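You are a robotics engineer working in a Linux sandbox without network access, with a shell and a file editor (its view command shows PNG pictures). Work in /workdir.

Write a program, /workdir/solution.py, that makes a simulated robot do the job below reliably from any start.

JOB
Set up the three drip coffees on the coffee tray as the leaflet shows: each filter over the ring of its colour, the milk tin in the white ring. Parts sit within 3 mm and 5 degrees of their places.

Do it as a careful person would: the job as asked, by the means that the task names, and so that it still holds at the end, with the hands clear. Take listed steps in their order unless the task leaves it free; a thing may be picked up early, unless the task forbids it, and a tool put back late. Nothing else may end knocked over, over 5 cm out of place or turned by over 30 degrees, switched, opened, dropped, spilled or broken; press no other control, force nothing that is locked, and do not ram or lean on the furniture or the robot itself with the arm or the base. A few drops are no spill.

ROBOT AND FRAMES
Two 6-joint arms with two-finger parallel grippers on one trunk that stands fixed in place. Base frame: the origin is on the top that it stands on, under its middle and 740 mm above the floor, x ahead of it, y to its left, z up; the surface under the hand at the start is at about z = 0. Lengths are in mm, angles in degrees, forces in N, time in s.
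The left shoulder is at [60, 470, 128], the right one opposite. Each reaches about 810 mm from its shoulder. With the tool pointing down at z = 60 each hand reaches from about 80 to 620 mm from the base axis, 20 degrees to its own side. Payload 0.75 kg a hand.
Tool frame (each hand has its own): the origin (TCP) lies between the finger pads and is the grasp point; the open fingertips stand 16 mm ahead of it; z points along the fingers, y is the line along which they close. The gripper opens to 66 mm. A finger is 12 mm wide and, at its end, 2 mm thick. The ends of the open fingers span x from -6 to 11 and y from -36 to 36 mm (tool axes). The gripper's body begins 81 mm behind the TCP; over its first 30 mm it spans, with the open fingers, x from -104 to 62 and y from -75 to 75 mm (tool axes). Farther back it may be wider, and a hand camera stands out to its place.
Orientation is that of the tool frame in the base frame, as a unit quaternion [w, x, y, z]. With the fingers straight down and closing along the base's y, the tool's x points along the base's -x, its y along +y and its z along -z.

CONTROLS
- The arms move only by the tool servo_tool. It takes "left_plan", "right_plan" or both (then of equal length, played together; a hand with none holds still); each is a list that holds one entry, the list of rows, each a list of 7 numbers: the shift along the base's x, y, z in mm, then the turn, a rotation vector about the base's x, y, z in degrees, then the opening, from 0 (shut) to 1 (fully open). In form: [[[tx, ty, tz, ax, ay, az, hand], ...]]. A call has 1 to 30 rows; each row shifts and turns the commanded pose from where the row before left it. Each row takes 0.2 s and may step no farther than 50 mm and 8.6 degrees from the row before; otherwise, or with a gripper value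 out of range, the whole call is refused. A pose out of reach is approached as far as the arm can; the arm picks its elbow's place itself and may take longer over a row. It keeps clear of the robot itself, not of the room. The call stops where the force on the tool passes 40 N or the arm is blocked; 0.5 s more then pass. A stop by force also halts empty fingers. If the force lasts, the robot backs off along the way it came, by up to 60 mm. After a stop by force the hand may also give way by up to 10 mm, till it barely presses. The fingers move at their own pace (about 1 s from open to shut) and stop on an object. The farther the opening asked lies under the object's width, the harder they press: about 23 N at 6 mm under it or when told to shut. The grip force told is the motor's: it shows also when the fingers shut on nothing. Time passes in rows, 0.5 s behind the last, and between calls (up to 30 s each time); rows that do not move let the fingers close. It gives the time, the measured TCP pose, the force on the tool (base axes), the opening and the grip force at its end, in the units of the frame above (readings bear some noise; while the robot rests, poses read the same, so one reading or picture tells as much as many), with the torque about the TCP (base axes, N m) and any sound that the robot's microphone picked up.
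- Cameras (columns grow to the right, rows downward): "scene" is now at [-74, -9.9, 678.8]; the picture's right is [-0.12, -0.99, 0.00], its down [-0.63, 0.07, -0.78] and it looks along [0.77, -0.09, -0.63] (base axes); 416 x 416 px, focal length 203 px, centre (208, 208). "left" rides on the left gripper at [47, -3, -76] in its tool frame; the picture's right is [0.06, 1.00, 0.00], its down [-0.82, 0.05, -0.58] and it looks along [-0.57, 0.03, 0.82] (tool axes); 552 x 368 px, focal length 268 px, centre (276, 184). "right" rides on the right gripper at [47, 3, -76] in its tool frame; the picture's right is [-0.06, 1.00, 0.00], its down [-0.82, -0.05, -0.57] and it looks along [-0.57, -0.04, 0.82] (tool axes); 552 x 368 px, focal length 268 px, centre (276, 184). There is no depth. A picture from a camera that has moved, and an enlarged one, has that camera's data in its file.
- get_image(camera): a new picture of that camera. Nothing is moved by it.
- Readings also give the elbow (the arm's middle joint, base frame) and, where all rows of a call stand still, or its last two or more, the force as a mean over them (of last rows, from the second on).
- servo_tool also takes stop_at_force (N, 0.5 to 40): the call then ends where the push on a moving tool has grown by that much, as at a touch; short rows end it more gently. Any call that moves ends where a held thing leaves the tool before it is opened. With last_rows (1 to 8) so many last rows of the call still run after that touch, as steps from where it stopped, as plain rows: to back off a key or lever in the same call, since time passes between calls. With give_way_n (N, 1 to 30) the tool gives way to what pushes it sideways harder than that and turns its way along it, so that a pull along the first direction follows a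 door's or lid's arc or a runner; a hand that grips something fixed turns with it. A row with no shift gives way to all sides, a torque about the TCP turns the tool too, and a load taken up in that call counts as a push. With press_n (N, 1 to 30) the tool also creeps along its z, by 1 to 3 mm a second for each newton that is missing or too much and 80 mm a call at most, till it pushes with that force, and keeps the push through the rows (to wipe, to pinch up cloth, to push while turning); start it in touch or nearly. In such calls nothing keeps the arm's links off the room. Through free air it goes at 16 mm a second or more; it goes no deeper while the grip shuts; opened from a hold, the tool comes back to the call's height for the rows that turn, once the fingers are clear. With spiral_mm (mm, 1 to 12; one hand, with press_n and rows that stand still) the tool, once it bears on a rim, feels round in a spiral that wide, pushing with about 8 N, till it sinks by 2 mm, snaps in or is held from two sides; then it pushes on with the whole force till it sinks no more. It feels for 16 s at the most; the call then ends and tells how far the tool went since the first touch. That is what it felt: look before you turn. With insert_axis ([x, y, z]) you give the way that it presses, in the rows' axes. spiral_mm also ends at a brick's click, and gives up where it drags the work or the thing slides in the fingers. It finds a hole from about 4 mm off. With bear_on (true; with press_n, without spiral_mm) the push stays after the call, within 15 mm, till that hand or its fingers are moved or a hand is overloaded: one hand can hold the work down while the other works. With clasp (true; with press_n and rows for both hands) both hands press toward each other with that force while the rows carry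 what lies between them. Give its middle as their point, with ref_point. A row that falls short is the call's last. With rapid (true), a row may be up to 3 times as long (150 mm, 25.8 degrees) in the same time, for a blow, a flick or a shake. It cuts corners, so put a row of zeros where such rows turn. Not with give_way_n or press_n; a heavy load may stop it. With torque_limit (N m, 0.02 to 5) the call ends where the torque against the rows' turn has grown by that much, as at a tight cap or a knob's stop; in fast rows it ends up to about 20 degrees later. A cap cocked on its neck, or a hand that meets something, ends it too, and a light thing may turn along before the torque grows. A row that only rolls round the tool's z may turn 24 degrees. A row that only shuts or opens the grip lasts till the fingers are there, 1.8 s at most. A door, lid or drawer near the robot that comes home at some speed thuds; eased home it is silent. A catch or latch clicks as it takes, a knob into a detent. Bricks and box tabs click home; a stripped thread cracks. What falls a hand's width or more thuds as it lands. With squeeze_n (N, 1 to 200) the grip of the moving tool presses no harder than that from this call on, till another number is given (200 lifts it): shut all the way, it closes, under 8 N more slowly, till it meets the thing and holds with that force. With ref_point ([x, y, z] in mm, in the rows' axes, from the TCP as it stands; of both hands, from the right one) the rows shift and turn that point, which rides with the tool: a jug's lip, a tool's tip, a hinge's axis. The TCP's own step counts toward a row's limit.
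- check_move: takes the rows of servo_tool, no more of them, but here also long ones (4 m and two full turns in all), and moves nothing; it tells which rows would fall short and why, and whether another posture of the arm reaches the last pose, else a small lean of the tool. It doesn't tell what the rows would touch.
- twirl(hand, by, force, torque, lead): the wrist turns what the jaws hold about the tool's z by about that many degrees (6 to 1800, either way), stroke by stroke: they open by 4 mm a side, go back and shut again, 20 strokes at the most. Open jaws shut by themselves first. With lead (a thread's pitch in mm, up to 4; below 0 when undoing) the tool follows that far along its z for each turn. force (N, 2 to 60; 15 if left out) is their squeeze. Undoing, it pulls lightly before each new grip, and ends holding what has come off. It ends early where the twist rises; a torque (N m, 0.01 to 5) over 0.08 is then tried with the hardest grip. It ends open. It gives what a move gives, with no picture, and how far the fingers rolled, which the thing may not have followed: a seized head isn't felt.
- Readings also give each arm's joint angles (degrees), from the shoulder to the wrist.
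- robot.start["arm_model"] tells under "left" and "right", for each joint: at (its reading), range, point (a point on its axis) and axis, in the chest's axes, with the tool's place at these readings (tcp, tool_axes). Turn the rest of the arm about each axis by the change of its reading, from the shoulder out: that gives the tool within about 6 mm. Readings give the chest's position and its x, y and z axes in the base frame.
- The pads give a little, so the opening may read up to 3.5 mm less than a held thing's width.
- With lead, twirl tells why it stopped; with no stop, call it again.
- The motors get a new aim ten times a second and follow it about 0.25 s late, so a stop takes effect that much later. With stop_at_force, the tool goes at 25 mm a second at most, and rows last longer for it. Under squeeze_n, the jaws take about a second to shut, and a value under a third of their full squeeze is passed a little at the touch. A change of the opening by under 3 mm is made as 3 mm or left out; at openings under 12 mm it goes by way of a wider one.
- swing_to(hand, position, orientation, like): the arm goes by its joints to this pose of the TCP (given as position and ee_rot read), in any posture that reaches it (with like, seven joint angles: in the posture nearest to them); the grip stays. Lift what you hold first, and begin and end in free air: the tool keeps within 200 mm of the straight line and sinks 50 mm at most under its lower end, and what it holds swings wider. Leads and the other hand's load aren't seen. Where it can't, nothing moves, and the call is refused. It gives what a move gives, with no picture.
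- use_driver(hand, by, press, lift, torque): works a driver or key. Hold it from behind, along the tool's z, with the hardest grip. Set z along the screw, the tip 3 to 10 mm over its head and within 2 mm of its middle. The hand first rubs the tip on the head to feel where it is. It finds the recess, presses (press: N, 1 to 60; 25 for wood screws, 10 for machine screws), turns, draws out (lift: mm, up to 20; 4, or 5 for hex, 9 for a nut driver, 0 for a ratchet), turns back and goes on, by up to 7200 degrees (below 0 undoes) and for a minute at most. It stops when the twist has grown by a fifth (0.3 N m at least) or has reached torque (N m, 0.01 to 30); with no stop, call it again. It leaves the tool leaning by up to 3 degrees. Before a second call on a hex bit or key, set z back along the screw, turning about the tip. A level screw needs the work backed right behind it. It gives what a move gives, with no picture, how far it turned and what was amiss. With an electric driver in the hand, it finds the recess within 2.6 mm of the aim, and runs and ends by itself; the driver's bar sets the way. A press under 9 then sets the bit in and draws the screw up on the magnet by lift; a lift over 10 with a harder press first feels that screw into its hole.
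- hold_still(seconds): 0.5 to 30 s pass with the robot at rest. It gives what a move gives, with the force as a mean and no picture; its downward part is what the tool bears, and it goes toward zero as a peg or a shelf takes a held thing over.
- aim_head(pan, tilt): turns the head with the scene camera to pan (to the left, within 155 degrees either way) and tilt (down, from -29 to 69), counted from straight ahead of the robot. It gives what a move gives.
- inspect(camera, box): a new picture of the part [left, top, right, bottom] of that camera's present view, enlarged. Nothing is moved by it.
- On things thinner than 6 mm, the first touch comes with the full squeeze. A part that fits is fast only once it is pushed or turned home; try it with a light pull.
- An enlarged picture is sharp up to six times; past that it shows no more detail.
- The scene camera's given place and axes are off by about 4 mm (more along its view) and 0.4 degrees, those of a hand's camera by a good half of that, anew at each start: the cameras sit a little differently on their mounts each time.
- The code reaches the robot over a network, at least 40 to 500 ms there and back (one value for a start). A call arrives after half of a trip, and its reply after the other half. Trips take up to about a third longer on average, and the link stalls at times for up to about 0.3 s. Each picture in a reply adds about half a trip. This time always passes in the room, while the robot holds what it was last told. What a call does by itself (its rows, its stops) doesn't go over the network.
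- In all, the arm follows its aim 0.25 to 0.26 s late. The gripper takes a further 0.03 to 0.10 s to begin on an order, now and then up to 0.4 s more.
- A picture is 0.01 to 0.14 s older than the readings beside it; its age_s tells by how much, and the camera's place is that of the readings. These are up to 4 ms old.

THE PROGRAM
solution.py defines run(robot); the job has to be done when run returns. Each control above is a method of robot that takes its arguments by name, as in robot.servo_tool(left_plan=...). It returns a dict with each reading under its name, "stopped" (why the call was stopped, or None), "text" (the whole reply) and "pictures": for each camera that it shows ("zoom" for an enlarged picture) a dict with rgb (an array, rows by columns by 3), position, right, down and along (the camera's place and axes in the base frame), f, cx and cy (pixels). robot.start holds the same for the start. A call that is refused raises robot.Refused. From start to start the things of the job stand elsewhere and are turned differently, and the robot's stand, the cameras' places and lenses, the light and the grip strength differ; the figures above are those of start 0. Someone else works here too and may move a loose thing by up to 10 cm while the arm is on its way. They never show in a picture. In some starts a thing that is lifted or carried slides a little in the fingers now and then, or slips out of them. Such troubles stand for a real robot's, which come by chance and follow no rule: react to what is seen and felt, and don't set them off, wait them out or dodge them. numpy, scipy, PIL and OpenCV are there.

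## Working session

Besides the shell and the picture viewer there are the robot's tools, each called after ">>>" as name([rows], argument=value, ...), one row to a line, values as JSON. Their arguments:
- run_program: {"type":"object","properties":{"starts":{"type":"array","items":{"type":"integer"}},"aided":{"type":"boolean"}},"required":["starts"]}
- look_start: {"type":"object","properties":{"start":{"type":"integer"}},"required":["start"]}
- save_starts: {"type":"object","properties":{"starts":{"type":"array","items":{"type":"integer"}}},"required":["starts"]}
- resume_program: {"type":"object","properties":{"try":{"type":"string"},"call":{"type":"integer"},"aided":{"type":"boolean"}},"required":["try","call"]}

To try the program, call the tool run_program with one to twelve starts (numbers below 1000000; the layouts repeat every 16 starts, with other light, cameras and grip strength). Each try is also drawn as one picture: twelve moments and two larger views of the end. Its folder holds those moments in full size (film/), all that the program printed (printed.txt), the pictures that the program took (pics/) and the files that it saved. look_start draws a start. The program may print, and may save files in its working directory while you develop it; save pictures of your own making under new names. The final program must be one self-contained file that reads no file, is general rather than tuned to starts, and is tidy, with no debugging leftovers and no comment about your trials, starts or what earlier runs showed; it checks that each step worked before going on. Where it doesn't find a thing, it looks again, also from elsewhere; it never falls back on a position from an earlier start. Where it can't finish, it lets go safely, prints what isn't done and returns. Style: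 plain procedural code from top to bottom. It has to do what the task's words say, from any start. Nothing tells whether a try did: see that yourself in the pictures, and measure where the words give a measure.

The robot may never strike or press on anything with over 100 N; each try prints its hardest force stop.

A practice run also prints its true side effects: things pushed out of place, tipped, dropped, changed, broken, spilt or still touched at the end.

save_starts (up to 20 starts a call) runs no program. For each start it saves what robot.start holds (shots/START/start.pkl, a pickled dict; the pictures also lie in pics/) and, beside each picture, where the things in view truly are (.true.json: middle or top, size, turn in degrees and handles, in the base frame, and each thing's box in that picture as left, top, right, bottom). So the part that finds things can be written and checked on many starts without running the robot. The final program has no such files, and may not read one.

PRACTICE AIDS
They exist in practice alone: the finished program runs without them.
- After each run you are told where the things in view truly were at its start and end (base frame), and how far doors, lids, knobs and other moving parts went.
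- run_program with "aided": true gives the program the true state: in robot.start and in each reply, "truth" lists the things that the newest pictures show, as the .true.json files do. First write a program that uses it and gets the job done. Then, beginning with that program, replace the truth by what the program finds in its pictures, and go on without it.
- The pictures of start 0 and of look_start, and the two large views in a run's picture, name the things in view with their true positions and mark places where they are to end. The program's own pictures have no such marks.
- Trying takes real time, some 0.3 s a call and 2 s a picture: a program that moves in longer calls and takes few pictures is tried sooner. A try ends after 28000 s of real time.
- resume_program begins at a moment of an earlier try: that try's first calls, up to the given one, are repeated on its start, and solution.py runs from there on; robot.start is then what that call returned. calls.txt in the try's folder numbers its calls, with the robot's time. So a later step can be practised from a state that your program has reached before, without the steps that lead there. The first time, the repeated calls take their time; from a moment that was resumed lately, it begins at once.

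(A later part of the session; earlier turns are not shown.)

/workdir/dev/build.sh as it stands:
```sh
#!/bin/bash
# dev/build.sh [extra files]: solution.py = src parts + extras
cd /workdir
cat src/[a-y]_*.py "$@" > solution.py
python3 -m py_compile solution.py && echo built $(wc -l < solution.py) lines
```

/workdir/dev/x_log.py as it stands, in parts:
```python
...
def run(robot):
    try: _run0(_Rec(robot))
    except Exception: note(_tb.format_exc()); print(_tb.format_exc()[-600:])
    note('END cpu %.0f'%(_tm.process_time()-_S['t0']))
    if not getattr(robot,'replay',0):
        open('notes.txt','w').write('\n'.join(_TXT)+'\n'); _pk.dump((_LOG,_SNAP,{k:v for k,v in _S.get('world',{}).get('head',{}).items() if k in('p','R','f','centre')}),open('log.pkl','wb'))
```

```bash
cd /workdir; cat src/f_plan.py
```

```text
# ---------------------------------------------------------------- planning

# For each kind: how low the fingertips go on it, the top and the width of what they
# pinch, and how far the fingers open to take it and to let it go.
GRIPS = {"glass": (65, 80, 57.5, 66, 66), "tin": (35, 52, 50, 66, 62),
         "plate": (10, 17, 56, 66, 66), "chamber": (47, 62, 57, 66, 66),
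         "disc": (23.5, 32, 12.8, 34, 18), "lid": (18, 29, 15, 36, 28)}
# For each kind: what it sits in, its height over that part's underside, and how deep it dips in.
SEATS = {"tin": ("ring", 0, 12), "glass": ("ring", 0, 12), "plate": ("glass", 73.5, 6.5),
         "chamber": ("plate", 8.5, 8.5), "disc": ("chamber", 22, 40), "lid": ("chamber", 56, 6)}
STEPS = [("tin", "glass"), ("plate",), ("chamber",), ("disc",), ("lid",)]
LEANS = np.array([0, 8, 14, 19, 24, 28, 32, 36, 40, 44, 48, 52, 56, 60, 64, 68]) * DEG
SWERVES = np.arange(-96, 97, 12) * DEG
BACK_OFF, LIFT, HOVER = 50.0, 16.0, 10.0
SPARE_REACH, AMPLE_ROOM = 7.0, 16.0
EXTRA_MOVE, AWKWARD = 3.0, 12.0


def distance_map(profile):
    """The distance from a part over (height + 100, radius), at two cells a millimetre."""
    free = np.ones((560, 280), np.uint8)
    cv2.fillPoly(free, [np.int32(np.rint(np.array(profile) * 2 + [0, 200]))], 0)
    return cv2.distanceTransform(free, cv2.DIST_L2, cv2.DIST_MASK_PRECISE) / 2


DISTANCES = {kind: distance_map(shape["solid"]) for kind, shape in SHAPES.items()}


def clearance(points, margins, parts, blocks=()):
    """For each row of points, the least distance to the parts and blocks, less the margins."""
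    shape, points = points.shape[:2], points.reshape(-1, 3)
    margins = np.tile(margins, shape[0])
    gaps = margins + AMPLE_ROOM
    for planes in blocks:
        gaps = np.minimum(gaps, (planes[:, :3] @ points.T + planes[:, 3:]).max(0))
    beyond = np.sum(points ** 2, 1) - (gaps.clip(0) + 52) ** 2
    for part in parts:
        middle = middle_of(part)
        near = np.flatnonzero(beyond + middle @ middle < points @ (2 * middle))
        for kind, origin, axes in pieces_of(part) if len(near) else []:
            local = (points[near] - origin) @ axes
            row = np.clip(2 * local[:, 2] + 200.5, 0, 559).astype(int)
            column = np.minimum(2 * np.hypot(local[:, 0], local[:, 1]) + 0.5, 279).astype(int)
            gaps[near] = np.minimum(gaps[near], DISTANCES[kind][row, column])
    return (gaps - margins).reshape(shape).min(1)


def ground_of(world):
    """The table, the mat and the tray, as blocks."""
    mat = slab(*[(z, MAT_FROM[0], MAT_TO[0], MAT_FROM[1], MAT_TO[1]) for z in (0, -50)])
    tray = slab(*[(z, -TRAY_HALF, TRAY_HALF, -TRAY_HALF, TRAY_HALF) for z in (0, -50)])
    return [np.array([[0, 0, 1.0, 0]])] + [
        placed_planes(planes_of(corners), world[name]["p"], world[name]["R"])
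        for name, corners in (("mat", mat), ("tray", tray))]


def skin_of_part(part):
    """Points all over a part, in its own frame."""
    around = np.linspace(0, 2 * np.pi, 16, endpoint=False)
    points = []
    for kind, origin, axes in pieces_of(dict(part, p=np.zeros(3), R=np.eye(3))):
        profile = np.array(SHAPES[kind]["solid"], float)
        for r, z in np.vstack([profile, (profile[1:] + profile[:-1]) / 2]):
            points.append(np.c_[r * np.cos(around), r * np.sin(around), np.full(16, z)] @ axes.T + origin)
    return np.vstack(points)


def robot_points(hand, poses, opening, load=None):
    """Points on the arm and its load at each pose, and the room that each point needs."""
    load = np.zeros((0, 3)) if load is None else load
    finger = FINGER_SKIN + [0, opening / 2, 0]
    finger_margin = 1 + np.clip(-10 - FINGER_SKIN[:, 2], 0, 50) / 10
    tool = np.vstack([finger, finger * [1, -1, 1], GRIPPER_SKIN, load])
    margins = np.r_[finger_margin, finger_margin, np.full(len(GRIPPER_SKIN), 7.0), np.zeros(len(load)),
                    np.full(10, 18.0), np.linspace(52, 36, 10)]
    shares = np.linspace(0, 1, 10)[:, None]
    points = []
    for position, axes in poses:
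        q, _ = inverse(hand, position, axes)
        beam = about_z(q[0]) @ about_y(q[1])[:, 2] * UPPER_ARM
        shoulder, elbow, wrist = forward(hand, q)[3][1:4]
        points.append(np.vstack([tool @ axes.T + position, shoulder + (0.3 + 0.7 * shares) * beam,
                                 elbow + shares * (wrist - elbow)]))
    return np.array(points), margins


def heading_of(hand, position):
    return np.arctan2(position[1] - SHOULDER[hand][1], position[0] - SHOULDER[hand][0])


def yaw_of(axes):
    return np.arctan2(axes[1, 0], axes[0, 0])


def aligning(start, end):
    """The least turn that takes one direction to another."""
    hinge = np.cross(start, end)
    return turn(unit(hinge) * np.arctan2(np.linalg.norm(hinge), start @ end))


def shifted(pose, shift):
    return pose[0] + shift, pose[1]


def backed_off(pose, distance):
    return shifted(pose, -distance * pose[1][:, 2])


def gripping(part, lean, azimuth):
    """The tool's pose that pinches the part in the middle of the pads."""
    low, top = GRIPS[part["kind"]][:2]
    pad = PAD @ pointing(0, lean).T
    height = low - pad[:, 2].min()
    ahead = pad[pad[:, 2] + height < top, 0].mean()
    frame = aligning(UP, part["R"][:, 2]) @ about_z(azimuth)
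    return part["p"] + frame @ [-ahead, 0, height], frame @ pointing(0, lean)


def hold_of(pose, part):
    """The part's place and axes in the tool's frame."""
    return (part["p"] - pose[0]) @ pose[1], pose[1].T @ part["R"]


def pose_cost(hand, pose, rise, opening, touching, others, world):
    """How awkward it is to work at this pose, from above and from behind; None if it can't be."""
    poses = [backed_off(pose, share * BACK_OFF) for share in (0, 0.2, 0.5, 1)] + [shifted(pose, rise * UP)]
    reach = min(reach_left(hand, poses[k]) for k in (4, 0, 3))
    if reach < SPARE_REACH:
        return None
    points, margins = robot_points(hand, poses, opening)
    if clearance(points[:3], margins, touching, world["ground"]).min() < 0:
        return None
    room = clearance(points, margins, others, [world["leaflet"]]).min()
    if room < 2:
        return None
    return max(0, 14 - room) ** 2 / 15 + max(0, 25 - reach) ** 2 / 50


def setting_down(goal, lean, azimuth):
    """The part as it is let go at the goal.

    Leaning fingers reach less deep into a chamber, and a flat part that is held very
    much from the side meets the mat with its far edge first.
    """
    if goal["kind"] == "disc" and goal.get("seat"):
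        return dict(goal, p=goal["p"] + UP * np.interp(lean / DEG, [14, 24, 44, 56], [0, 2.5, 9, 13]))
    if goal.get("seat") or HEIGHT[goal["kind"]] > 40:
        return goal
    tipped = max(0, lean - 52 * DEG)
    return dict(goal, p=goal["p"] + UP * FOOT * np.sin(tipped),
                R=turn(about_z(azimuth)[:, 1] * tipped) @ goal["R"])


def moves_for(world, part, goal, others, hands=HANDS):
    """The ways for one hand to take the part to the goal, from the easiest on."""
    kind, seat = part["kind"], goal.get("seat")
    _, _, _, wide, release = GRIPS[kind]
    over = goal["p"][2] + HOVER + (SEATS[kind][2] if seat is not None else 0)
    near_goal = [other for other in others if other is not seat]
    costs, guesses, ready = {}, [], []
    for hand in hands:
        farthest = max(np.linalg.norm((body["p"] - SHOULDER[hand])[:2]) for body in (part, goal))
        first, second = heading_of(hand, part["p"]), heading_of(hand, goal["p"])
        for lean, swerve in itertools.product(LEANS, SWERVES):
            if farthest > 600 + 215 * np.sin(lean + np.arccos(min(1, part["R"][2, 2]))):
                continue
            fall = setting_down(goal, lean, 0)["p"][2] - goal["p"][2]
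            if kind == "chamber":
                turned = first + swerve + yaw_of(goal["R"]) - yaw_of(part["R"]) - second
                last_swerves = [(turned + np.pi / 2) % np.pi - np.pi / 2]
            else:
                last_swerves = SWERVES[3:-3]
            for last in last_swerves:
                effort = (8 + 10 * lean ** 2) * lean ** 2 + 2.5 * swerve ** 2 + 6 * last ** 2
                effort += fall
                guesses.append((effort, hand, lean, first + swerve, second + last))
    for effort, hand, lean, take, put in sorted(guesses) + [(np.inf,) + (None,) * 4]:
        ready.sort(key=lambda move: move["cost"])
        while ready and ready[0]["cost"] <= effort:
            yield ready.pop(0)
        if hand is None:
            break
        landed = setting_down(goal, lean, put)
        rise = over - landed["p"][2]
        if ("put", hand, lean, put) not in costs:
            costs["put", hand, lean, put] = pose_cost(
                hand, gripping(landed, lean, put), rise, release,
                [landed] + [seat] * (seat is not None), near_goal, world)
        if costs["put", hand, lean, put] is None:
            continue
        if ("take", hand, lean, take) not in costs:
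            under = [other for other in others if other is part.get("seat")]
            costs["take", hand, lean, take] = pose_cost(
                hand, gripping(part, lean, take), LIFT, wide, [part] + under,
                [other for other in others if other is not part.get("seat")], world)
        if costs["take", hand, lean, take] is not None:
            cost = effort + costs["put", hand, lean, put] + costs["take", hand, lean, take]
            ready.append({"cost": cost, "hand": hand, "lean": lean, "take": take, "put": put,
                          "part": part, "goal": landed, "rise": rise})


def poses_between(hand, start, end, shares):
    """Poses on the straight way; the tool turns the way that the wrist can follow."""
    first, last = heading_of(hand, start[0]), heading_of(hand, end[0])
    relative = about_z(-first) @ start[1]
    twist = turn_of(about_z(-last) @ end[1] @ relative.T)
    return [(start[0] + share * (end[0] - start[0]),
             about_z(first + share * (last - first)) @ turn(share * twist) @ relative)
            for share in shares]


def distance_between(start, end):
    """The way from pose to pose, with a degree of turn counted as four millimetres."""
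    return max(np.linalg.norm(end[0] - start[0]),
               4 * np.linalg.norm(turn_of(end[1] @ start[1].T)) / DEG)


def raised(hand, pose, height, drawn_in):
    """The pose lifted to a height, and drawn in as far as it must be to stay in reach."""
    inward = -about_z(heading_of(hand, pose[0]))[:, 0]
    pose = shifted(pose, max(0, height - pose[0][2]) * UP + drawn_in * inward)
    for _ in range(12):
        missing = SPARE_REACH - inverse(hand, *pose)[1]
        if missing <= 0:
            break
        pose = shifted(pose, (missing + 2) * inward)
    return pose


def route(world, hand, start, end, opening, obstacles, load=None):
    """The corners of a low way from pose to pose that keeps clear of things, or None."""
    blocks = world["ground"] + [world["leaflet"]]
    ends = clearance(*robot_points(hand, [start, end], opening, load), obstacles, blocks)
    for wanted, drawn_in, height in itertools.product((14, 7), (0, 60), range(30, 330, 20)):
        if height < min(start[0][2], end[0][2]) - 20:
            continue
        corners = [start, raised(hand, start, height, drawn_in), raised(hand, end, height, drawn_in), end]
        poses = [pose for a, b in zip(corners, corners[1:]) for pose in poses_between(
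            hand, a, b, np.linspace(0, 1, int(distance_between(a, b) / 14) + 2)[1:])]
        if min(reach_left(hand, pose) for pose in poses) < min(4, reach_left(hand, start)):
            continue
        places = np.array([pose[0] for pose in poses])
        needed = np.minimum(ends[0] - 1 + 0.25 * np.linalg.norm(places - start[0], axis=1),
                            ends[1] - 1 + 0.25 * np.linalg.norm(places - end[0], axis=1))
        room = clearance(*robot_points(hand, poses, opening, load), obstacles, blocks)
        if (room >= np.minimum(needed, wanted)).all():
            return corners[1:]
    return None


def load_of(part, hold):
    return skin_of_part(part) @ hold[1].T + hold[0]


def can_carry(world, move, others):
    """Whether there is a way from the lifted part to the place over its goal."""
    taking = gripping(move["part"], move["lean"], move["take"])
    putting = gripping(move["goal"], move["lean"], move["put"])
    load = load_of(move["part"], hold_of(taking, move["part"]))
    return route(world, move["hand"], shifted(taking, LIFT * UP), shifted(putting, move["rise"] * UP),
                 GRIPS[move["part"]["kind"]][2], others, load) is not None


def best_move(world, part, goal, others, hands=HANDS):
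    for move in itertools.islice(moves_for(world, part, goal, others, hands), 0, 24, 3):
        if can_carry(world, move, others):
            return move
    return None


def placed_part(world, kind, ring):
    """The part of this kind that is set up over the ring, or the ring itself."""
    if kind == "ring":
        return world["rings"][ring]
    return next((part for part in world["parts"]
                 if part["kind"] == kind and part.get("ring") == ring), None)


def rings_for(kind):
    return ("white",) if kind == "tin" else COLOURS


def goal_of(world, kind, ring):
    """Where a part of this kind belongs over the ring, by what stands there so far."""
    below, height, _ = SEATS[kind]
    seat = placed_part(world, below, ring) or goal_of(world, below, ring)
    inward = (world["rings"][ring]["p"] - seat["p"]) * [1, 1, 0]
    place = seat["p"] + height * UP + unit(inward) * min(0.5, np.linalg.norm(inward))
    goal = new_part(kind, None, place, world["tray"]["R"] @ about_z(np.pi / 2))
    return dict(goal, seat=seat, ring=ring, handles=True)


def open_goals(world, kinds):
    return [goal_of(world, kind, ring) for kind in kinds for ring in rings_for(kind)
            if placed_part(world, kind, ring) is None]


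def standing(world, but=None):
    return [part for part in world["parts"] + list(world["rings"].values()) if part is not but]


def foreseen(world, part, goal):
    """What will stand around when the part's turn comes, at the most."""
    step = next(k for k, kinds in enumerate(STEPS) if part["kind"] in kinds)
    earlier = sum(STEPS[:step], ())
    staying = [other for other in standing(world, part)
               if other["kind"] not in earlier or other.get("ring")]
    coming = [other for other in open_goals(world, earlier + STEPS[step])
              if other["ring"] != goal["ring"] or other["kind"] not in (goal["kind"], goal["seat"]["kind"])]
    return staying + coming


def later_cost(world, part, goal, hands=HANDS):
    """The cost of taking the part straight to its goal when its turn comes."""
    move = best_move(world, part, goal, foreseen(world, part, goal), hands)
    return np.inf if move is None else move["cost"]


def known_cost(world, part, goal):
    costs = part.setdefault("costs", {})
    if goal["ring"] not in costs:
        costs[goal["ring"]] = later_cost(world, part, goal)
    return costs[goal["ring"]]


def pairings(world, kind):
    """The loose parts of a kind, each with its goal and the cost of taking it straight there."""
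    parts = [part for part in world["parts"] if part["kind"] == kind and not part.get("ring")]
    goals = open_goals(world, [kind])
    costs = {(i, j): known_cost(world, part, goal) for i, part in enumerate(parts)
             for j, goal in enumerate(goals) if part["colour"] in (None, goal["ring"])}
    orders = [list(enumerate(order)) for order in itertools.permutations(range(len(goals)), len(parts))]
    best = min((order for order in orders if all(pair in costs for pair in order)), default=[],
               key=lambda order: sum(min(costs[i, j], 30) + 0.002 * np.linalg.norm(
                   parts[i]["p"] - goals[j]["p"]) for i, j in order))
    return [(parts[i], goals[j], costs[i, j]) for i, j in sorted(best, key=lambda pair: pair[1])]


def room_at(world, part, spot):
    """The free room around the part if it stood at the spot."""
    size = 40 if part["kind"] == "chamber" else RADIUS[part["kind"]]
    return min(np.linalg.norm((spot - middle_of(other))[:2]) - RADIUS[other["kind"]]
               for other in world["parts"] + [dict(part, p=np.full(3, 1e4))] if other is not part) - size


def free_spots(world, part):
    """Level places on the mat with room around them, each with the room that it has."""
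    mat, tray = world["mat"], world["tray"]
    spots = []
    for x, y in itertools.product(np.arange(MAT_FROM[0] + FOOT + 8, MAT_TO[0] - FOOT - 6, 18),
                                  np.arange(MAT_FROM[1] + FOOT + 8, MAT_TO[1] - FOOT - 6, 18)):
        spot = mat["p"] + mat["R"] @ [x, y, 0]
        off_tray = np.maximum(np.abs((spot - tray["p"]) @ tray["R"])[:2] - TRAY_HALF, 0)
        room = min(np.linalg.norm(off_tray) - RADIUS[part["kind"]], room_at(world, part, spot))
        if room > 8:
            spots.append((spot, room))
    return spots


def stretch(hand, place):
    """A rough cost of working that far from the shoulder."""
    return (max(0, np.linalg.norm((place - SHOULDER[hand])[:2]) - 540) / 70) ** 2


def stop_at(part, spot, hand, goal):
    """The part as it should stand at a spot for this hand to take it on to the goal."""
    swing = heading_of(hand, spot) - heading_of(hand, goal["p"])
    return dict(part, p=np.array(spot), R=about_z(swing) @ goal["R"], seat=None, ring=None)


def parking_move(world, part, goal):
    """A move to a spot on the mat from which the part can later be taken to its goal."""
    guesses = [(min(stretch(first, part["p"]) + stretch(first, spot) for first in HANDS)
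                + 2 * stretch(second, spot) + 2 * stretch(second, goal["p"])
                + max(0, 35 - room) / 6 + np.linalg.norm(spot - part["p"]) / 300, second, tuple(spot), room)
               for spot, room in free_spots(world, part) for second in HANDS]
    tried, found = [], []
    for _, second, spot, room in sorted(guesses):
        if len(tried) == 14 or len(found) == 3:
            break
        if any(hand == second and np.hypot(spot[0] - x, spot[1] - y) < 40 for hand, x, y, _ in tried):
            continue
        tried.append((second, *spot))
        stop = stop_at(part, spot, second, goal)
        move = best_move(world, part, stop, standing(world, part))
        then = dict(world, parts=[stop] + [other for other in world["parts"] if other is not part])
        if move and (onward := later_cost(then, stop, goal, [second])) < np.inf:
            found.append(dict(move, cost=move["cost"] + max(0, 25 - room) / 6 + EXTRA_MOVE + onward))
    return min(found, key=lambda move: move["cost"], default=None)


def passing_move(world, part, goal):
    """A move to a spot that both hands reach, from which the other hand can park the part."""
    spots = sorted(free_spots(world, part), key=lambda pair: max(0, 35 - pair[1]) / 6 + sum(
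        stretch(hand, pair[0]) for hand in HANDS))
    spots = [spot for spot, _ in spots[:9:4]]
    if room_at(world, part, world["tray"]["p"]) > 20:
        spots.insert(0, world["tray"]["p"])
    second = min(HANDS, key=lambda hand: stretch(hand, goal["p"]))
    for spot in spots:
        stop = stop_at(part, spot, second, goal)
        move = best_move(world, part, stop, standing(world, part))
        then = dict(world, parts=[stop] + [other for other in world["parts"] if other is not part])
        if move and (onward := parking_move(then, stop, goal)):
            return dict(move, cost=move["cost"] + EXTRA_MOVE + onward["cost"])
    return None


def fetching_move(world, part, goal, cost):
    """A first move that makes the part's way to its goal cheaper than the given cost, or None."""
    best = None
    for search in (parking_move, passing_move):
        move = search(world, part, goal) if cost > AWKWARD else None
        if move and move["cost"] < cost:
            best, cost = move, move["cost"]
    return best


def next_move(world):
    """The next move: fetching a part that lies badly, or the next part in the leaflet's order."""
    kinds = next(kinds for kinds in STEPS if open_goals(world, kinds))
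    pairs = [pair for step in STEPS for kind in step for pair in pairings(world, kind)]
    for part, goal, _ in pairs:
        if part["p"][2] > TRAY_TOP - 5 and (move := parking_move(world, part, goal)):
            return move
    for part, goal, cost in pairs:
        if "weighed" not in part["costs"]:
            if move := fetching_move(world, part, goal, cost):
                return move
            part["costs"]["weighed"] = True
    due = [(part, goal) for part, goal, _ in pairs if part["kind"] in kinds]
    for part, goal in due:
        if move := best_move(world, part, goal, standing(world, part)):
            return move
    for part, goal in due:
        if move := fetching_move(world, part, goal, np.inf):
            return move
    return None
```

```bash
cd /workdir; cat src/g_motion.py src/h_look.py
```

```text
# ---------------------------------------------------------------- moving an arm

# The hand lies off its reading by: joint offsets, sag of four joints per N m, shift and
# tilt of the shoulder, shift and tilt of the tool, and a rest that holds only nearby.
ERROR_SIZES = np.r_[np.array([1, 1, 1, 2, 2, 3, 0.3, 0.5, 2, 2]) * DEG, 6, 6, 3, 0.5 * DEG, 0.5 * DEG,
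                    0.7, 0.7, 0.7, 0.3 * DEG, 0.3 * DEG, [0.5] * 3, [0.12 * DEG] * 3]
NEARBY = slice(20, 26)
# A joint rests behind its command by a sag, and by friction against its last motion.
JOINT_SAG = np.array([0, -1.25, -0.55, 0, -0.1, 0]) * DEG
JOINT_FRICTION = np.array([0.22, 0.72, 0.46, 0.01, 0.1, 0.2]) * DEG
SQUEEZE = 16


def new_arm(hand, reply):
    arm = {"hand": hand, "errors": np.zeros(len(ERROR_SIZES)), "spread": np.diag(ERROR_SIZES ** 2),
           "sag": JOINT_SAG.copy(), "friction": JOINT_FRICTION.copy(), "opening": FULL_OPENING,
           "held": None, "looked_from": np.zeros(3)}
    note_reading(arm, reply)
    return arm


def note_reading(arm, reply):
    hand = arm["hand"]
    w, x, y, z = reply[hand + "_ee_rot"]
    arm["read"] = np.array(reply[hand + "_position"], float), Rotation.from_quat([x, y, z, w]).as_matrix()
    arm["q"] = inverse(hand, *arm["read"])[0]
    arm["width"] = reply[hand + "_opening"]
    arm["posture"] = list(reply[hand + "_joint angles"])


def true_pose(hand, q, errors):
    """Where the tool truly is at these joint readings."""
    sag = np.r_[0, errors[6:10], 0] * gravity_torques(hand, q)
    position, axes = forward(hand, q + errors[:6] + sag)[:2]
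    tilt = turn([*errors[13:15], 0])
    position = tilt @ (position + axes @ errors[15:18] - SHOULDER[hand]) + SHOULDER[hand]
    return (position + errors[10:13] + errors[20:23],
            turn(errors[23:]) @ tilt @ axes @ turn([*errors[18:20], 0]))


def pose_of(arm):
    return true_pose(arm["hand"], arm["q"], arm["errors"])


def twist_between(start, end):
    return np.r_[end[0] - start[0], turn_of(end[1] @ start[1].T)]


def joints_for(arm, pose):
    """The readings at which the tool truly takes the pose; short of reach it leans more."""
    hand, aim = arm["hand"], pose
    for _ in range(3):
        q = inverse(hand, *aim)[0]
        read, true = forward(hand, q), true_pose(hand, q, arm["errors"])
        aim = read[0] + pose[0] - true[0], pose[1] @ true[1].T @ read[1]
    for _ in range(12):
        q, left_over = inverse(hand, *aim)
        if left_over > 2:
            break
        aim = aim[0], turn(about_z(q[0])[:, 1] * (left_over - 2.5) / WRIST) @ aim[1]
    return q


def lag_scale(arm, q):
    torques = gravity_torques(arm["hand"], q)
    return np.array([1, torques[1] / 7.2, torques[2] / 3.7, 1, 1, 1])


def command_for(arm, q, directions):
    """The command that brings the joints to q when they come in these directions."""
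    command = q + (arm["sag"] + directions * arm["friction"]) * lag_scale(arm, q)
    command[2] = max(command[2], LOWEST[2])
    return forward(arm["hand"], command)[:2]


def swing(robot, arm, command):
    """Moves the arm by its joints, which also makes its commanded pose known."""
    x, y, z, w = Rotation.from_matrix(command[1]).as_quat().tolist()
    reply = robot.swing_to(hand=arm["hand"], position=command[0].tolist(), orientation=[w, x, y, z],
                           like=arm["posture"])
    note_reading(arm, reply)
    arm["command"] = command


def send(robot, arm, commands):
    """Plays commanded poses as rows. Returns whether they ran without a stop."""
    rows = []
    for command in commands:
        twist = twist_between(arm["command"], command) / [1, 1, 1, DEG, DEG, DEG]
        count = int(max(np.linalg.norm(twist[:3]) / 48, np.linalg.norm(twist[3:]) / 8.4)) + 1
        rows += [[*(twist / count).tolist(), arm["opening"] / FULL_OPENING]] * count
        arm["command"] = command
    for first in range(0, len(rows), 30):
        reply = robot.servo_tool(**{arm["hand"] + "_plan": [rows[first:first + 30]]}, squeeze_n=SQUEEZE)
        note_reading(arm, reply)
        if reply["stopped"]:
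            swing(robot, arm, command_for(arm, arm["q"], 0))
            return False
    return True


def follow(robot, arm, corners, in_free_air=True):
    """Takes the tool along straight legs, each begun and ended slowly."""
    pose, q, commands = pose_of(arm), arm["q"], []
    for corner in corners:
        way = distance_between(pose, corner)
        times = np.linspace(0, 1, int(min(27, 2 + way / 40 + 0.7 * np.sqrt(way))) + 1)
        shares = times ** 2 * (3 - 2 * times)
        path = np.array([q] + [joints_for(arm, each)
                               for each in poses_between(arm["hand"], pose, corner, shares[1:])])
        directions = np.clip(np.diff(path, axis=0) / np.diff(shares)[:, None] / (0.04 * DEG), -1, 1)
        leg = [command_for(arm, q, 0.7 * directions[0])]
        leg += [command_for(arm, each, direction) for each, direction in zip(path[1:], directions)]
        if len(commands) + len(leg) > 29:
            if not send(robot, arm, commands):
                return False
            commands = []
        pose, q, commands = corner, path[-1], commands + leg
    if not send(robot, arm, commands):
        return False
    miss = (q - arm["q"]) / np.maximum(lag_scale(arm, q), 0.5)
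    if in_free_air:
        miss = np.clip(miss, -0.5 * DEG, 0.5 * DEG) * np.abs(directions[-1])
        arm["sag"] += 0.3 * miss
        arm["friction"] = np.maximum(arm["friction"] + 0.1 * miss * directions[-1], 0)
    return True


def reach_for(robot, arm, pose, tolerance):
    """Takes the tool straight to a pose, and mends what it misses by more than the tolerance."""
    for _ in range(5):
        if not follow(robot, arm, [pose]):
            return False
        if np.linalg.norm((pose_of(arm)[0] - pose[0]) / tolerance) < 1:
            break
    return np.linalg.norm(pose_of(arm)[0] - pose[0]) < 6


def set_opening(robot, arm, opening):
    arm["opening"] = opening
    return send(robot, arm, [arm["command"]] * 2)


def travel(robot, world, arm, pose):
    """Takes the hand and what it holds to a pose, over the things in between."""
    held = arm["held"]
    load = None if held is None else load_of(held, arm["hold"])
    opening = arm["width"] if held else max(arm["width"], arm["opening"])
    corners = route(world, arm["hand"], pose_of(arm), pose, opening, standing(world, held), load)
    if corners is None:
        return False
    ways = [distance_between(a, b) for a, b in zip([pose_of(arm)] + corners, corners)]
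    return follow(robot, arm, [corner for corner, way in zip(corners[:-1], ways) if way > 1] + [pose])


def park(robot, world, arm):
    """Takes the hand out of the way and out of the head camera's sight."""
    home = HOME[arm["hand"]], pointing(0, 0)
    if distance_between(pose_of(arm), home) > 50 and not travel(robot, world, arm, home):
        follow(robot, arm, [raised(arm["hand"], pose_of(arm), 300, 0), home])


# ---------------------------------------------------------------- looking with a hand

def find_mount(arm, picture):
    """Where the hand's camera truly sits on the tool, by how it sees the open fingers."""
    view = view_of(picture)
    view["p"], view["R"] = hold_of(arm["read"], view)
    fingers = dict(new_part("fingers", None, [0, 0, 0]), lines=FINGER_LINES)
    steps = np.c_[view["R"].T * [[0.6], [0.6], [1.5]], np.zeros((3, 3))]
    twist, _ = best_twist(view, *visible_outline(view, fingers, []),
                          twist_grid((steps[0], 12), (steps[1], 12), (steps[2], 6)), np.zeros(3), 1.2)
    shift_body(view, -twist, np.zeros(3))
    share, _ = fit([(view, fingers)], [loose([view], 3, 0.3, [0, 0, 10])], [], (3, 2, 1.5))[0]
    return share, (view["p"], view["R"])


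def carried(pose, hold):
    """The place and axes of something that rides with the tool."""
    return {"p": pose[0] + pose[1] @ hold[0], "R": pose[1] @ hold[1]}


def hand_view(arm, picture):
    view = dict(view_of(picture), **carried(pose_of(arm), arm["mount"]))
    position, axes = arm["mount"]
    view["blocks"] = gripper_blocks((-position @ axes, axes.T), arm["width"], 1.5, False)
    return view


def fade_nearby_error(arm):
    """Lets go of the error that held only where the hand last looked from."""
    position = pose_of(arm)[0]
    kept = 0.95 * np.exp(-np.linalg.norm(position - arm["looked_from"]) / 150)
    arm["looked_from"] = position
    arm["errors"][NEARBY] *= kept
    arm["spread"][NEARBY] *= kept
    arm["spread"][:, NEARBY] *= kept
    arm["spread"][NEARBY, NEARBY] += (1 - kept ** 2) * np.diag(ERROR_SIZES[NEARBY] ** 2)


def error_slopes(arm):
    """How the tool's true pose changes with each of the arm's errors."""
    pose = pose_of(arm)
    return np.array([twist_between(pose, true_pose(arm["hand"], arm["q"], arm["errors"] + step)) / step.sum()
                     for step in np.diag(0.01 * ERROR_SIZES)]).T


def coarse_twist(view, sightings, parts, spread, pivot):
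    """The twist of the hand, within its spread, that lays the known things on the edges."""
    outlines = [visible_outline(view, part, parts) for _, part in sightings]
    points, tangents = (np.vstack(each) for each in zip(*outlines))
    if len(points) < 30:
        return np.zeros(6)
    sample = points[::len(points) // 60 + 1]
    slopes = np.array([(project(view, pivot + (sample - pivot) @ turn(step[3:]).T + step[:3])
                        - project(view, sample)).ravel() / 1e-4 for step in 1e-4 * np.eye(6)]).T
    root = np.linalg.cholesky(spread)
    _, sizes, ways = np.linalg.svd(slopes @ root / np.sqrt(len(sample)), full_matrices=False)
    axes = [(root @ way * 3 / count, count) for way, size, most in zip(ways, sizes, (22, 22, 5, 3))
            if (count := min(most, int(1.5 * size)))]
    if not axes:
        return np.zeros(6)
    return -best_twist(view, points, tangents, twist_grid(*axes), pivot, 1.5)[0]


def in_sight(view, parts, farthest):
    middles = np.array([middle_of(part) for part in parts])
    depths = (middles - view["p"]) @ view["R"][:, 2]
    seen = inside(view, project(view, middles), -80) & (depths > 20) & (depths < farthest)
    return [part for part, shows in zip(parts, seen) if shows]


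def between_pads(part, pose):
    """The unknown for a held part: it can shift and swing along the pads, but hardly across."""
    unknown = loose([part], [3, 0.6, 3], [1.5, 4, 1.5], pose[0] + 10 * pose[1][:, 2])
    frame = np.kron(np.eye(2), pose[1])
    unknown["prior"] = frame @ unknown["prior"] @ frame.T
    return unknown


def find_held(view, part, pose, others):
    """Fits the held part; if it isn't where it was, searches along the pads. Returns its share."""
    share, _ = fit([(view, part)], [between_pads(part, pose)], others)[0]
    if share < 0.7:
        trial, pivot = dict(part), pose[0] + 10 * pose[1][:, 2]
        x, y, z = pose[1].T
        twists = twist_grid((np.r_[x, 0, 0, 0], 10), (np.r_[z, 0, 0, 0], 12), (np.r_[0, 0, 0, 2 * DEG * y], 12))
        points, tangents = visible_outline(view, trial, others)
        if len(points) > 10:
            shift_body(trial, best_twist(view, points, tangents, twists, pivot, 2.0)[0], pivot)
        better, _ = fit([(view, trial)], [between_pads(trial, pose)], others)[0]
        if better > share + 0.1:
            part.update(p=trial["p"], R=trial["R"])
            share = better
    return share


def look(robot, world, arm, watched=None, shift=1.0, degrees=0.2):
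    """Takes a picture with the hand and learns from it where the hand truly is.

    The held part and the watched one are fitted too, the latter as far as the shift and
    the degrees allow. Both get "share", the share of their outline that was found.
    Returns that share for all else in sight.
    """
    fade_nearby_error(arm)
    picture = robot.get_image(camera=arm["hand"])["pictures"][arm["hand"]]
    view, pose, held = hand_view(arm, picture), pose_of(arm), arm["held"]
    riders = [view]
    if held:
        held.update(carried(pose, arm["hold"]))
        held["share"] = find_held(view, held, pose, standing(world, held))
        arm["hold"] = hold_of(pose, held)
        riders.append(held)
    marks = [part if part is watched else dict(part)
             for part in in_sight(view, standing(world, held), 650)]
    if not marks:
        return 0
    slopes = error_slopes(arm)
    spread = slopes @ arm["spread"] @ slopes.T
    hand = {"bodies": riders, "pivot": pose[0], "prior": np.linalg.inv(spread)}
    sightings = [(view, mark) for mark in marks]
    hand["twist"] = coarse_twist(view, sightings, marks + riders[1:], spread, pose[0])
    for body in riders:
        shift_body(body, hand["twist"], pose[0])
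    unknowns = [hand] + [loose([mark], shift, degrees, mark["p"]) if mark is watched
                         else loose([mark], [0.5, 0.5, 0.3], 0.2, mark["p"]) for mark in marks]
    support = fit(sightings, unknowns, marks + riders[1:], (7, 5, 3, 2, 1.5, 1.5))
    for mark, (share, count) in zip(marks, support):
        mark["share"], mark["count"] = share, count
    found = sum(share * count for share, count in support) / (sum(count for _, count in support) + 20)
    if found > 0.3:
        gain = arm["spread"] @ slopes.T @ hand["prior"]
        arm["errors"] += gain @ hand["twist"]
        arm["spread"] -= gain @ (spread - hand["spread"]) @ gain.T
    return found


def get_bearings(robot, world, arm):
    """Finds the camera's mount, then the arm's errors from two high views of the tray."""
    hand, tray = arm["hand"], world["tray"]["p"]
    mounts = []
    for distance, height, lean, swerve in ((400, 210, 0, 0), (480, 190, 22, 8)):
        heading = heading_of(hand, tray) * (0.6 if lean == 0 else 1)
        place = SHOULDER[hand] * [1, 1, 0] + about_z(heading) @ [distance, 0, height]
        travel(robot, world, arm, (place, pointing(heading + swerve * DEG, lean * DEG)))
        if max([share for share, _ in mounts], default=0) < 0.8:
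            mounts.append(find_mount(arm, robot.get_image(camera=hand)["pictures"][hand]))
            arm["mount"] = max(mounts, key=lambda pair: pair[0])[1]
        look(robot, world, arm)
```

```bash
cd /workdir; cat src/i_job.py; for s in 0 2 8 13; do echo == $s; cat runs/013_start$s/printed.txt; done; ls runs/011_start12 runs/010_start12; tail -30 runs/011_start12/solution.py | grep -n "open(" 
```

```text
# ---------------------------------------------------------------- keeping track of the table

def survey(robot, world):
    """With both hands parked, an enlarged view of the whole work area."""
    for arm in world["arms"].values():
        park(robot, world, arm)
    whole = robot.get_image(camera="scene")["pictures"]["scene"]
    world.setdefault("head", view_of(whole))
    corners = box_corners([*WORK_AREA[0], 0], [*WORK_AREA[1], 90])
    return head_view(world, stitched(whole, head_tiles(robot, world, corners, 70)))


def first_survey(robot, world):
    """Finds the tray, the mat, the leaflet and the parts. Returns whether the tray was found."""
    view = survey(robot, world)
    found = find_rings(view, [])
    if found is None:
        return False
    world["rings"], world["tray"] = found
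    world["parts"] = []
    world["mat"] = find_mat(view, world["tray"])
    refine_head(view, world, False)
    world["mat"] = find_mat(view, world["tray"])
    world["parts"] = find_parts(view, world, all_wanted(), WORK_AREA, list(world["rings"].values()))
    refine_head(view, world, False)
    world["mat"] = find_mat(view, world["tray"])
    refine_head(view, world, True)
    world["leaflet"], world["ground"] = find_leaflet(world["head"]), ground_of(world)
    return True


def missing_parts(world):
    wanted = all_wanted()
    for part in world["parts"]:
        wanted.remove((part["kind"], part["colour"]))
    return wanted


def resurvey(robot, world):
    """Looks over the table again, and finds anew the loose parts that aren't where they were."""
    view = survey(robot, world)
    for part in [part for part in world["parts"] if not part.get("ring")]:
        trial = dict(part)
        share, count = fit([(view, trial)], [freedom(world, trial)], standing(world, part))[0]
        if share < 0.4 and count > 25:
            world["parts"] = [other for other in world["parts"] if other is not part]
        else:
            part.update(p=trial["p"], R=trial["R"])
    world["parts"] += find_parts(view, world, missing_parts(world), WORK_AREA, standing(world))
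    for part in world["parts"]:
        part["costs"] = {}


# ---------------------------------------------------------------- taking and setting down

def take(robot, world, arm, move):
    """Grips and lifts the part. Returns what went wrong, or None."""
    part = move["part"]
    _, _, width, wide, _ = GRIPS[part["kind"]]
    arm["opening"] = wide
    if not travel(robot, world, arm, backed_off(gripping(part, move["lean"], move["take"]), BACK_OFF)):
        return "no way to the part"
    seen = dict(part, share=0)
    around = dict(world, parts=[seen] + [other for other in world["parts"] if other is not part])
    look(robot, around, arm, seen, 1.0, 0.3 if rests_level(world, part) else 3.0)
    if seen["share"] < 0.45:
        return "the part isn't where it was"
    part.update(p=seen["p"], R=seen["R"])
    pose = gripping(part, move["lean"], move["take"])
    if not (reach_for(robot, arm, backed_off(pose, 22), 2.0) and reach_for(robot, arm, pose, [1.2, 1.2, 1.2])):
        follow(robot, arm, [backed_off(pose, BACK_OFF)])
        return "the hand was stopped"
    set_opening(robot, arm, 0)
    if abs(arm["width"] + 1 - width) > 4.5:
        set_opening(robot, arm, wide)
        follow(robot, arm, [backed_off(pose, BACK_OFF)])
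        return "the fingers didn't close on the part"
    pose = pose_of(arm)
    pinched = part["p"] + part["R"][:, 2] * GRIPS[part["kind"]][0]
    part["p"] = part["p"] - pose[1][:, 1] * ((pinched - pose[0]) @ pose[1][:, 1])
    arm["held"], arm["hold"] = part, hold_of(pose, part)
    rise = LIFT + (SEATS[part["kind"]][2] if part.get("seat") else 0)
    part.update(seat=None, costs={})
    follow(robot, arm, [shifted(pose, rise * UP)])
    return check_hold(robot, world, arm)


def check_hold(robot, world, arm, seat=None):
    """Looks how the part sits in the fingers. Returns what went wrong, or None."""
    if arm["width"] < GRIPS[arm["held"]["kind"]][2] - 6:
        return "the part slipped out"
    look(robot, world, arm, seat, 0.5)
    return None if arm["held"]["share"] > 0.35 else "the part can't be made out in the fingers"


def putting(arm, move, goal):
    """The tool's pose that sets the part, as it is held, at the goal."""
    axes = gripping(goal, move["lean"], move["put"])[1]
    axes = aligning(axes @ arm["hold"][1][:, 2], goal["R"][:, 2]) @ axes
    if goal["kind"] == "chamber":
        off = yaw_of(goal["R"]) - yaw_of(axes @ arm["hold"][1])
        axes = about_z((off + np.pi / 2) % np.pi - np.pi / 2) @ axes
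    return goal["p"] - axes @ arm["hold"][0], axes


def present_goal(world, move):
    """The move's goal by the latest knowledge of its seat."""
    goal = move["goal"]
    if goal.get("ring") is None:
        return goal
    return setting_down(goal_of(world, goal["kind"], goal["ring"]), move["lean"], move["put"])


def put(robot, world, arm, move):
    """Carries the held part to its goal and lowers it. Returns what went wrong, or None."""
    goal, rise = move["goal"], move["rise"]
    seat = goal.get("seat") if goal.get("seat") and goal["seat"]["kind"] != "ring" else None
    if not travel(robot, world, arm, shifted(putting(arm, move, goal), rise * UP)):
        return "the part didn't get to its place"
    if trouble := check_hold(robot, world, arm, seat):
        return trouble
    pose = putting(arm, move, present_goal(world, move))
    if not reach_for(robot, arm, shifted(pose, (rise - HOVER + 4) * UP), [0.7, 0.7, 2.0]):
        return "the hand was stopped"
    if goal["kind"] == "disc" and seat:
        reach_for(robot, arm, shifted(pose, 8 * UP), [1.0, 1.0, 3.0])
    follow(robot, arm, [shifted(pose, -0.5 * UP)], in_free_air=False)
    for _ in range(3):
        if trouble := check_hold(robot, world, arm):
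            return trouble
        pose = putting(arm, move, present_goal(world, move))
        if pose_of(arm)[0][2] - pose[0][2] < 1.0:
            return None
        follow(robot, arm, [shifted(pose, -1.5 * UP)], in_free_air=False)
    return None


def let_go(robot, world, arm, move):
    """Opens the fingers, backs off, and looks whether the part stands where it should."""
    part, goal = arm["held"], present_goal(world, move)
    part.update(carried(pose_of(arm), arm["hold"]))
    set_opening(robot, arm, GRIPS[part["kind"]][4])
    arm["held"] = None
    follow(robot, arm, [backed_off(pose_of(arm), BACK_OFF)])
    if goal.get("ring"):
        goal = goal_of(world, part["kind"], goal["ring"])
    height = goal["p"][2] if goal.get("ring") else MAT_TOP if goal["p"][2] < TRAY_TOP - 3 else TRAY_TOP
    part.update(p=np.r_[part["p"][:2], height], R=about_z(yaw_of(part["R"])), share=0)
    look(robot, world, arm, part, [2, 2, 1], [1.5, 1.5, 3])
    part["seat"] = goal.get("seat")
    tilt = np.arccos(min(1, part["R"][2, 2]))
    if part["share"] < 0.35 or abs(part["p"][2] - height) > 1.6 or tilt > 3 * DEG:
        return "the part doesn't sit right"
    part.update(p=np.r_[part["p"][:2], height], R=about_z(yaw_of(part["R"])), ring=goal.get("ring"))
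    return None


def do_move(robot, world, move):
    """Takes a part and sets it down. Returns what went wrong, or None."""
    arm = world["arms"][move["hand"]]
    for other in world["arms"].values():
        if other is not arm:
            park(robot, world, other)
    if "mount" not in arm:
        get_bearings(robot, world, arm)
    trouble = take(robot, world, arm, move) or put(robot, world, arm, move)
    if trouble is None:
        return let_go(robot, world, arm, move)
    if arm["held"]:
        set_opening(robot, arm, GRIPS[arm["held"]["kind"]][4])
        arm["held"] = None
        follow(robot, arm, [backed_off(pose_of(arm), BACK_OFF)])
    return trouble


def run(robot):
    world = {"arms": {hand: new_arm(hand, robot.start) for hand in HANDS}}
    rows = [[[0, 0, 20, 0, 0, 0, 1]] * 2]
    robot.servo_tool(left_plan=rows, right_plan=rows)
    for hand, arm in world["arms"].items():
        swing(robot, arm, (HOME[hand], pointing(0, 0)))
    robot.aim_head(pan=-6, tilt=50)
    first_survey(robot, world)
    troubles = 0
    while open_goals(world, COUNT) and troubles < 4:
        move = next_move(world)
        trouble = do_move(robot, world, move) if move else "no move was found"
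        if trouble:
            print(trouble)
            troubles += 1
            resurvey(robot, world)
    for arm in world["arms"].values():
        park(robot, world, arm)
== 0
the part didn't get to its place
== 2
the part isn't where it was
the hand was stopped
no move was found
no move was found
== 8
the part doesn't sit right
no move was found
no move was found
no move was found
== 13
the part isn't where it was
the part isn't where it was
the part isn't where it was
the part isn't where it was
runs/010_start12:
calls.txt
film
film.png
log.pkl
pics
printed.txt
solution.py

runs/011_start12:
calls.txt
film
film.png
pics
printed.txt
solution.py
```

```bash
cd /workdir; sed -i "s/if not getattr(robot,'replay',0):/if type(robot).__name__!='Replay':/" dev/x_log.py; cat dev/sheet.py; for s in 2 8 13; do wc -l runs/013_start$s/calls.txt; done; sed -n 1,60p runs/013_start13/calls.txt | cut -c1-150
```

```text
# dev/sheet.py RUN from to [cols] : contact sheet of hand pictures
import sys,glob,cv2,numpy as np,os
run=sys.argv[1]; a,b=int(sys.argv[2]),int(sys.argv[3]); cols=int(sys.argv[4]) if len(sys.argv)>4 else 5
ims=[]; w=1650//cols if cols>3 else 552; h=w*2//3
for f in sorted(glob.glob(f'/workdir/runs/{run}/pics/*.png')):
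    n=os.path.basename(f); k=int(n.split('_')[0])
    if a<=k<=b and ('left' in n or 'right' in n):
        im=cv2.resize(cv2.imread(f),(w,h),interpolation=cv2.INTER_AREA); cv2.putText(im,n[:-4],(4,h-6),0,.5,(0,255,255),1); ims.append(im)
ims+=[ims[0]*0]*(-len(ims)%cols)
cv2.imwrite('/workdir/viz/a.png',np.vstack([np.hstack(ims[i:i+cols]) for i in range(0,len(ims),cols)]))
375 runs/013_start2/calls.txt
236 runs/013_start8/calls.txt
113 runs/013_start13/calls.txt
1 0.8 s servo_tool
2 3.4 s swing_to
3 5.3 s swing_to
4 6.5 s aim_head
5 6.7 s get_image
6 7.0 s inspect
7 7.3 s inspect
8 7.6 s inspect
9 8.0 s inspect
10 8.3 s inspect
11 8.6 s inspect
12 8.9 s inspect
13 9.2 s inspect
14 9.5 s inspect
15 9.8 s inspect
16 33.7 s servo_tool
17 33.8 s get_image
18 34.2 s get_image
19 40.6 s servo_tool
20 40.9 s get_image
21 46.8 s servo_tool
22 46.9 s get_image
23 53.5 s servo_tool
24 54.8 s servo_tool
25 55.0 s get_image
26 55.3 s inspect
27 55.5 s inspect
28 55.8 s inspect
29 56.1 s inspect
30 56.4 s inspect
31 56.7 s inspect
32 57.0 s inspect
33 57.3 s inspect
34 57.6 s inspect
35 57.8 s inspect
36 72.5 s servo_tool
37 73.8 s servo_tool
38 74.0 s get_image
39 80.5 s servo_tool
40 81.8 s servo_tool
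41 82.1 s get_image
42 82.4 s inspect
43 82.7 s inspect
44 83.0 s inspect
45 83.3 s inspect
46 83.6 s inspect
47 83.9 s inspect
48 84.2 s inspect
49 84.5 s inspect
50 84.8 s inspect
51 85.1 s inspect
52 102.6 s servo_tool
53 102.8 s get_image
54 103.3 s get_image
55 110.7 s servo_tool
56 110.9 s get_image
57 117.5 s servo_tool
58 117.7 s get_image
59 120.1 s servo_tool
60 121.6 s servo_tool
```

View /workdir/runs/013_start2/film.png

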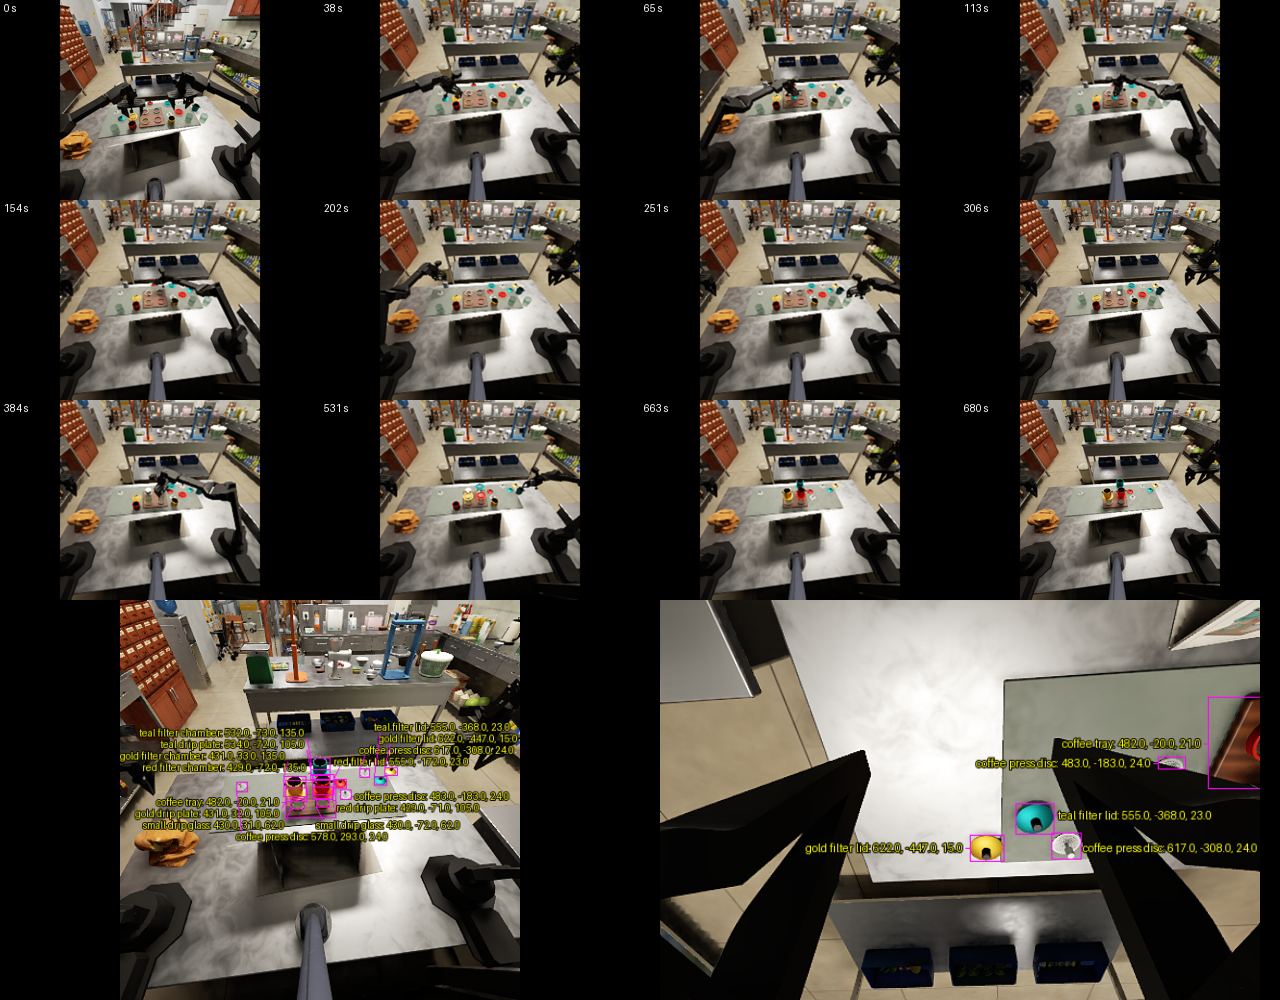

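```bash
cd /workdir; sed -i 's/troubles < 4/troubles < 5/' src/i_job.py; dev/build.sh dev/x_log.py
```

```text
built 1784 lines
```

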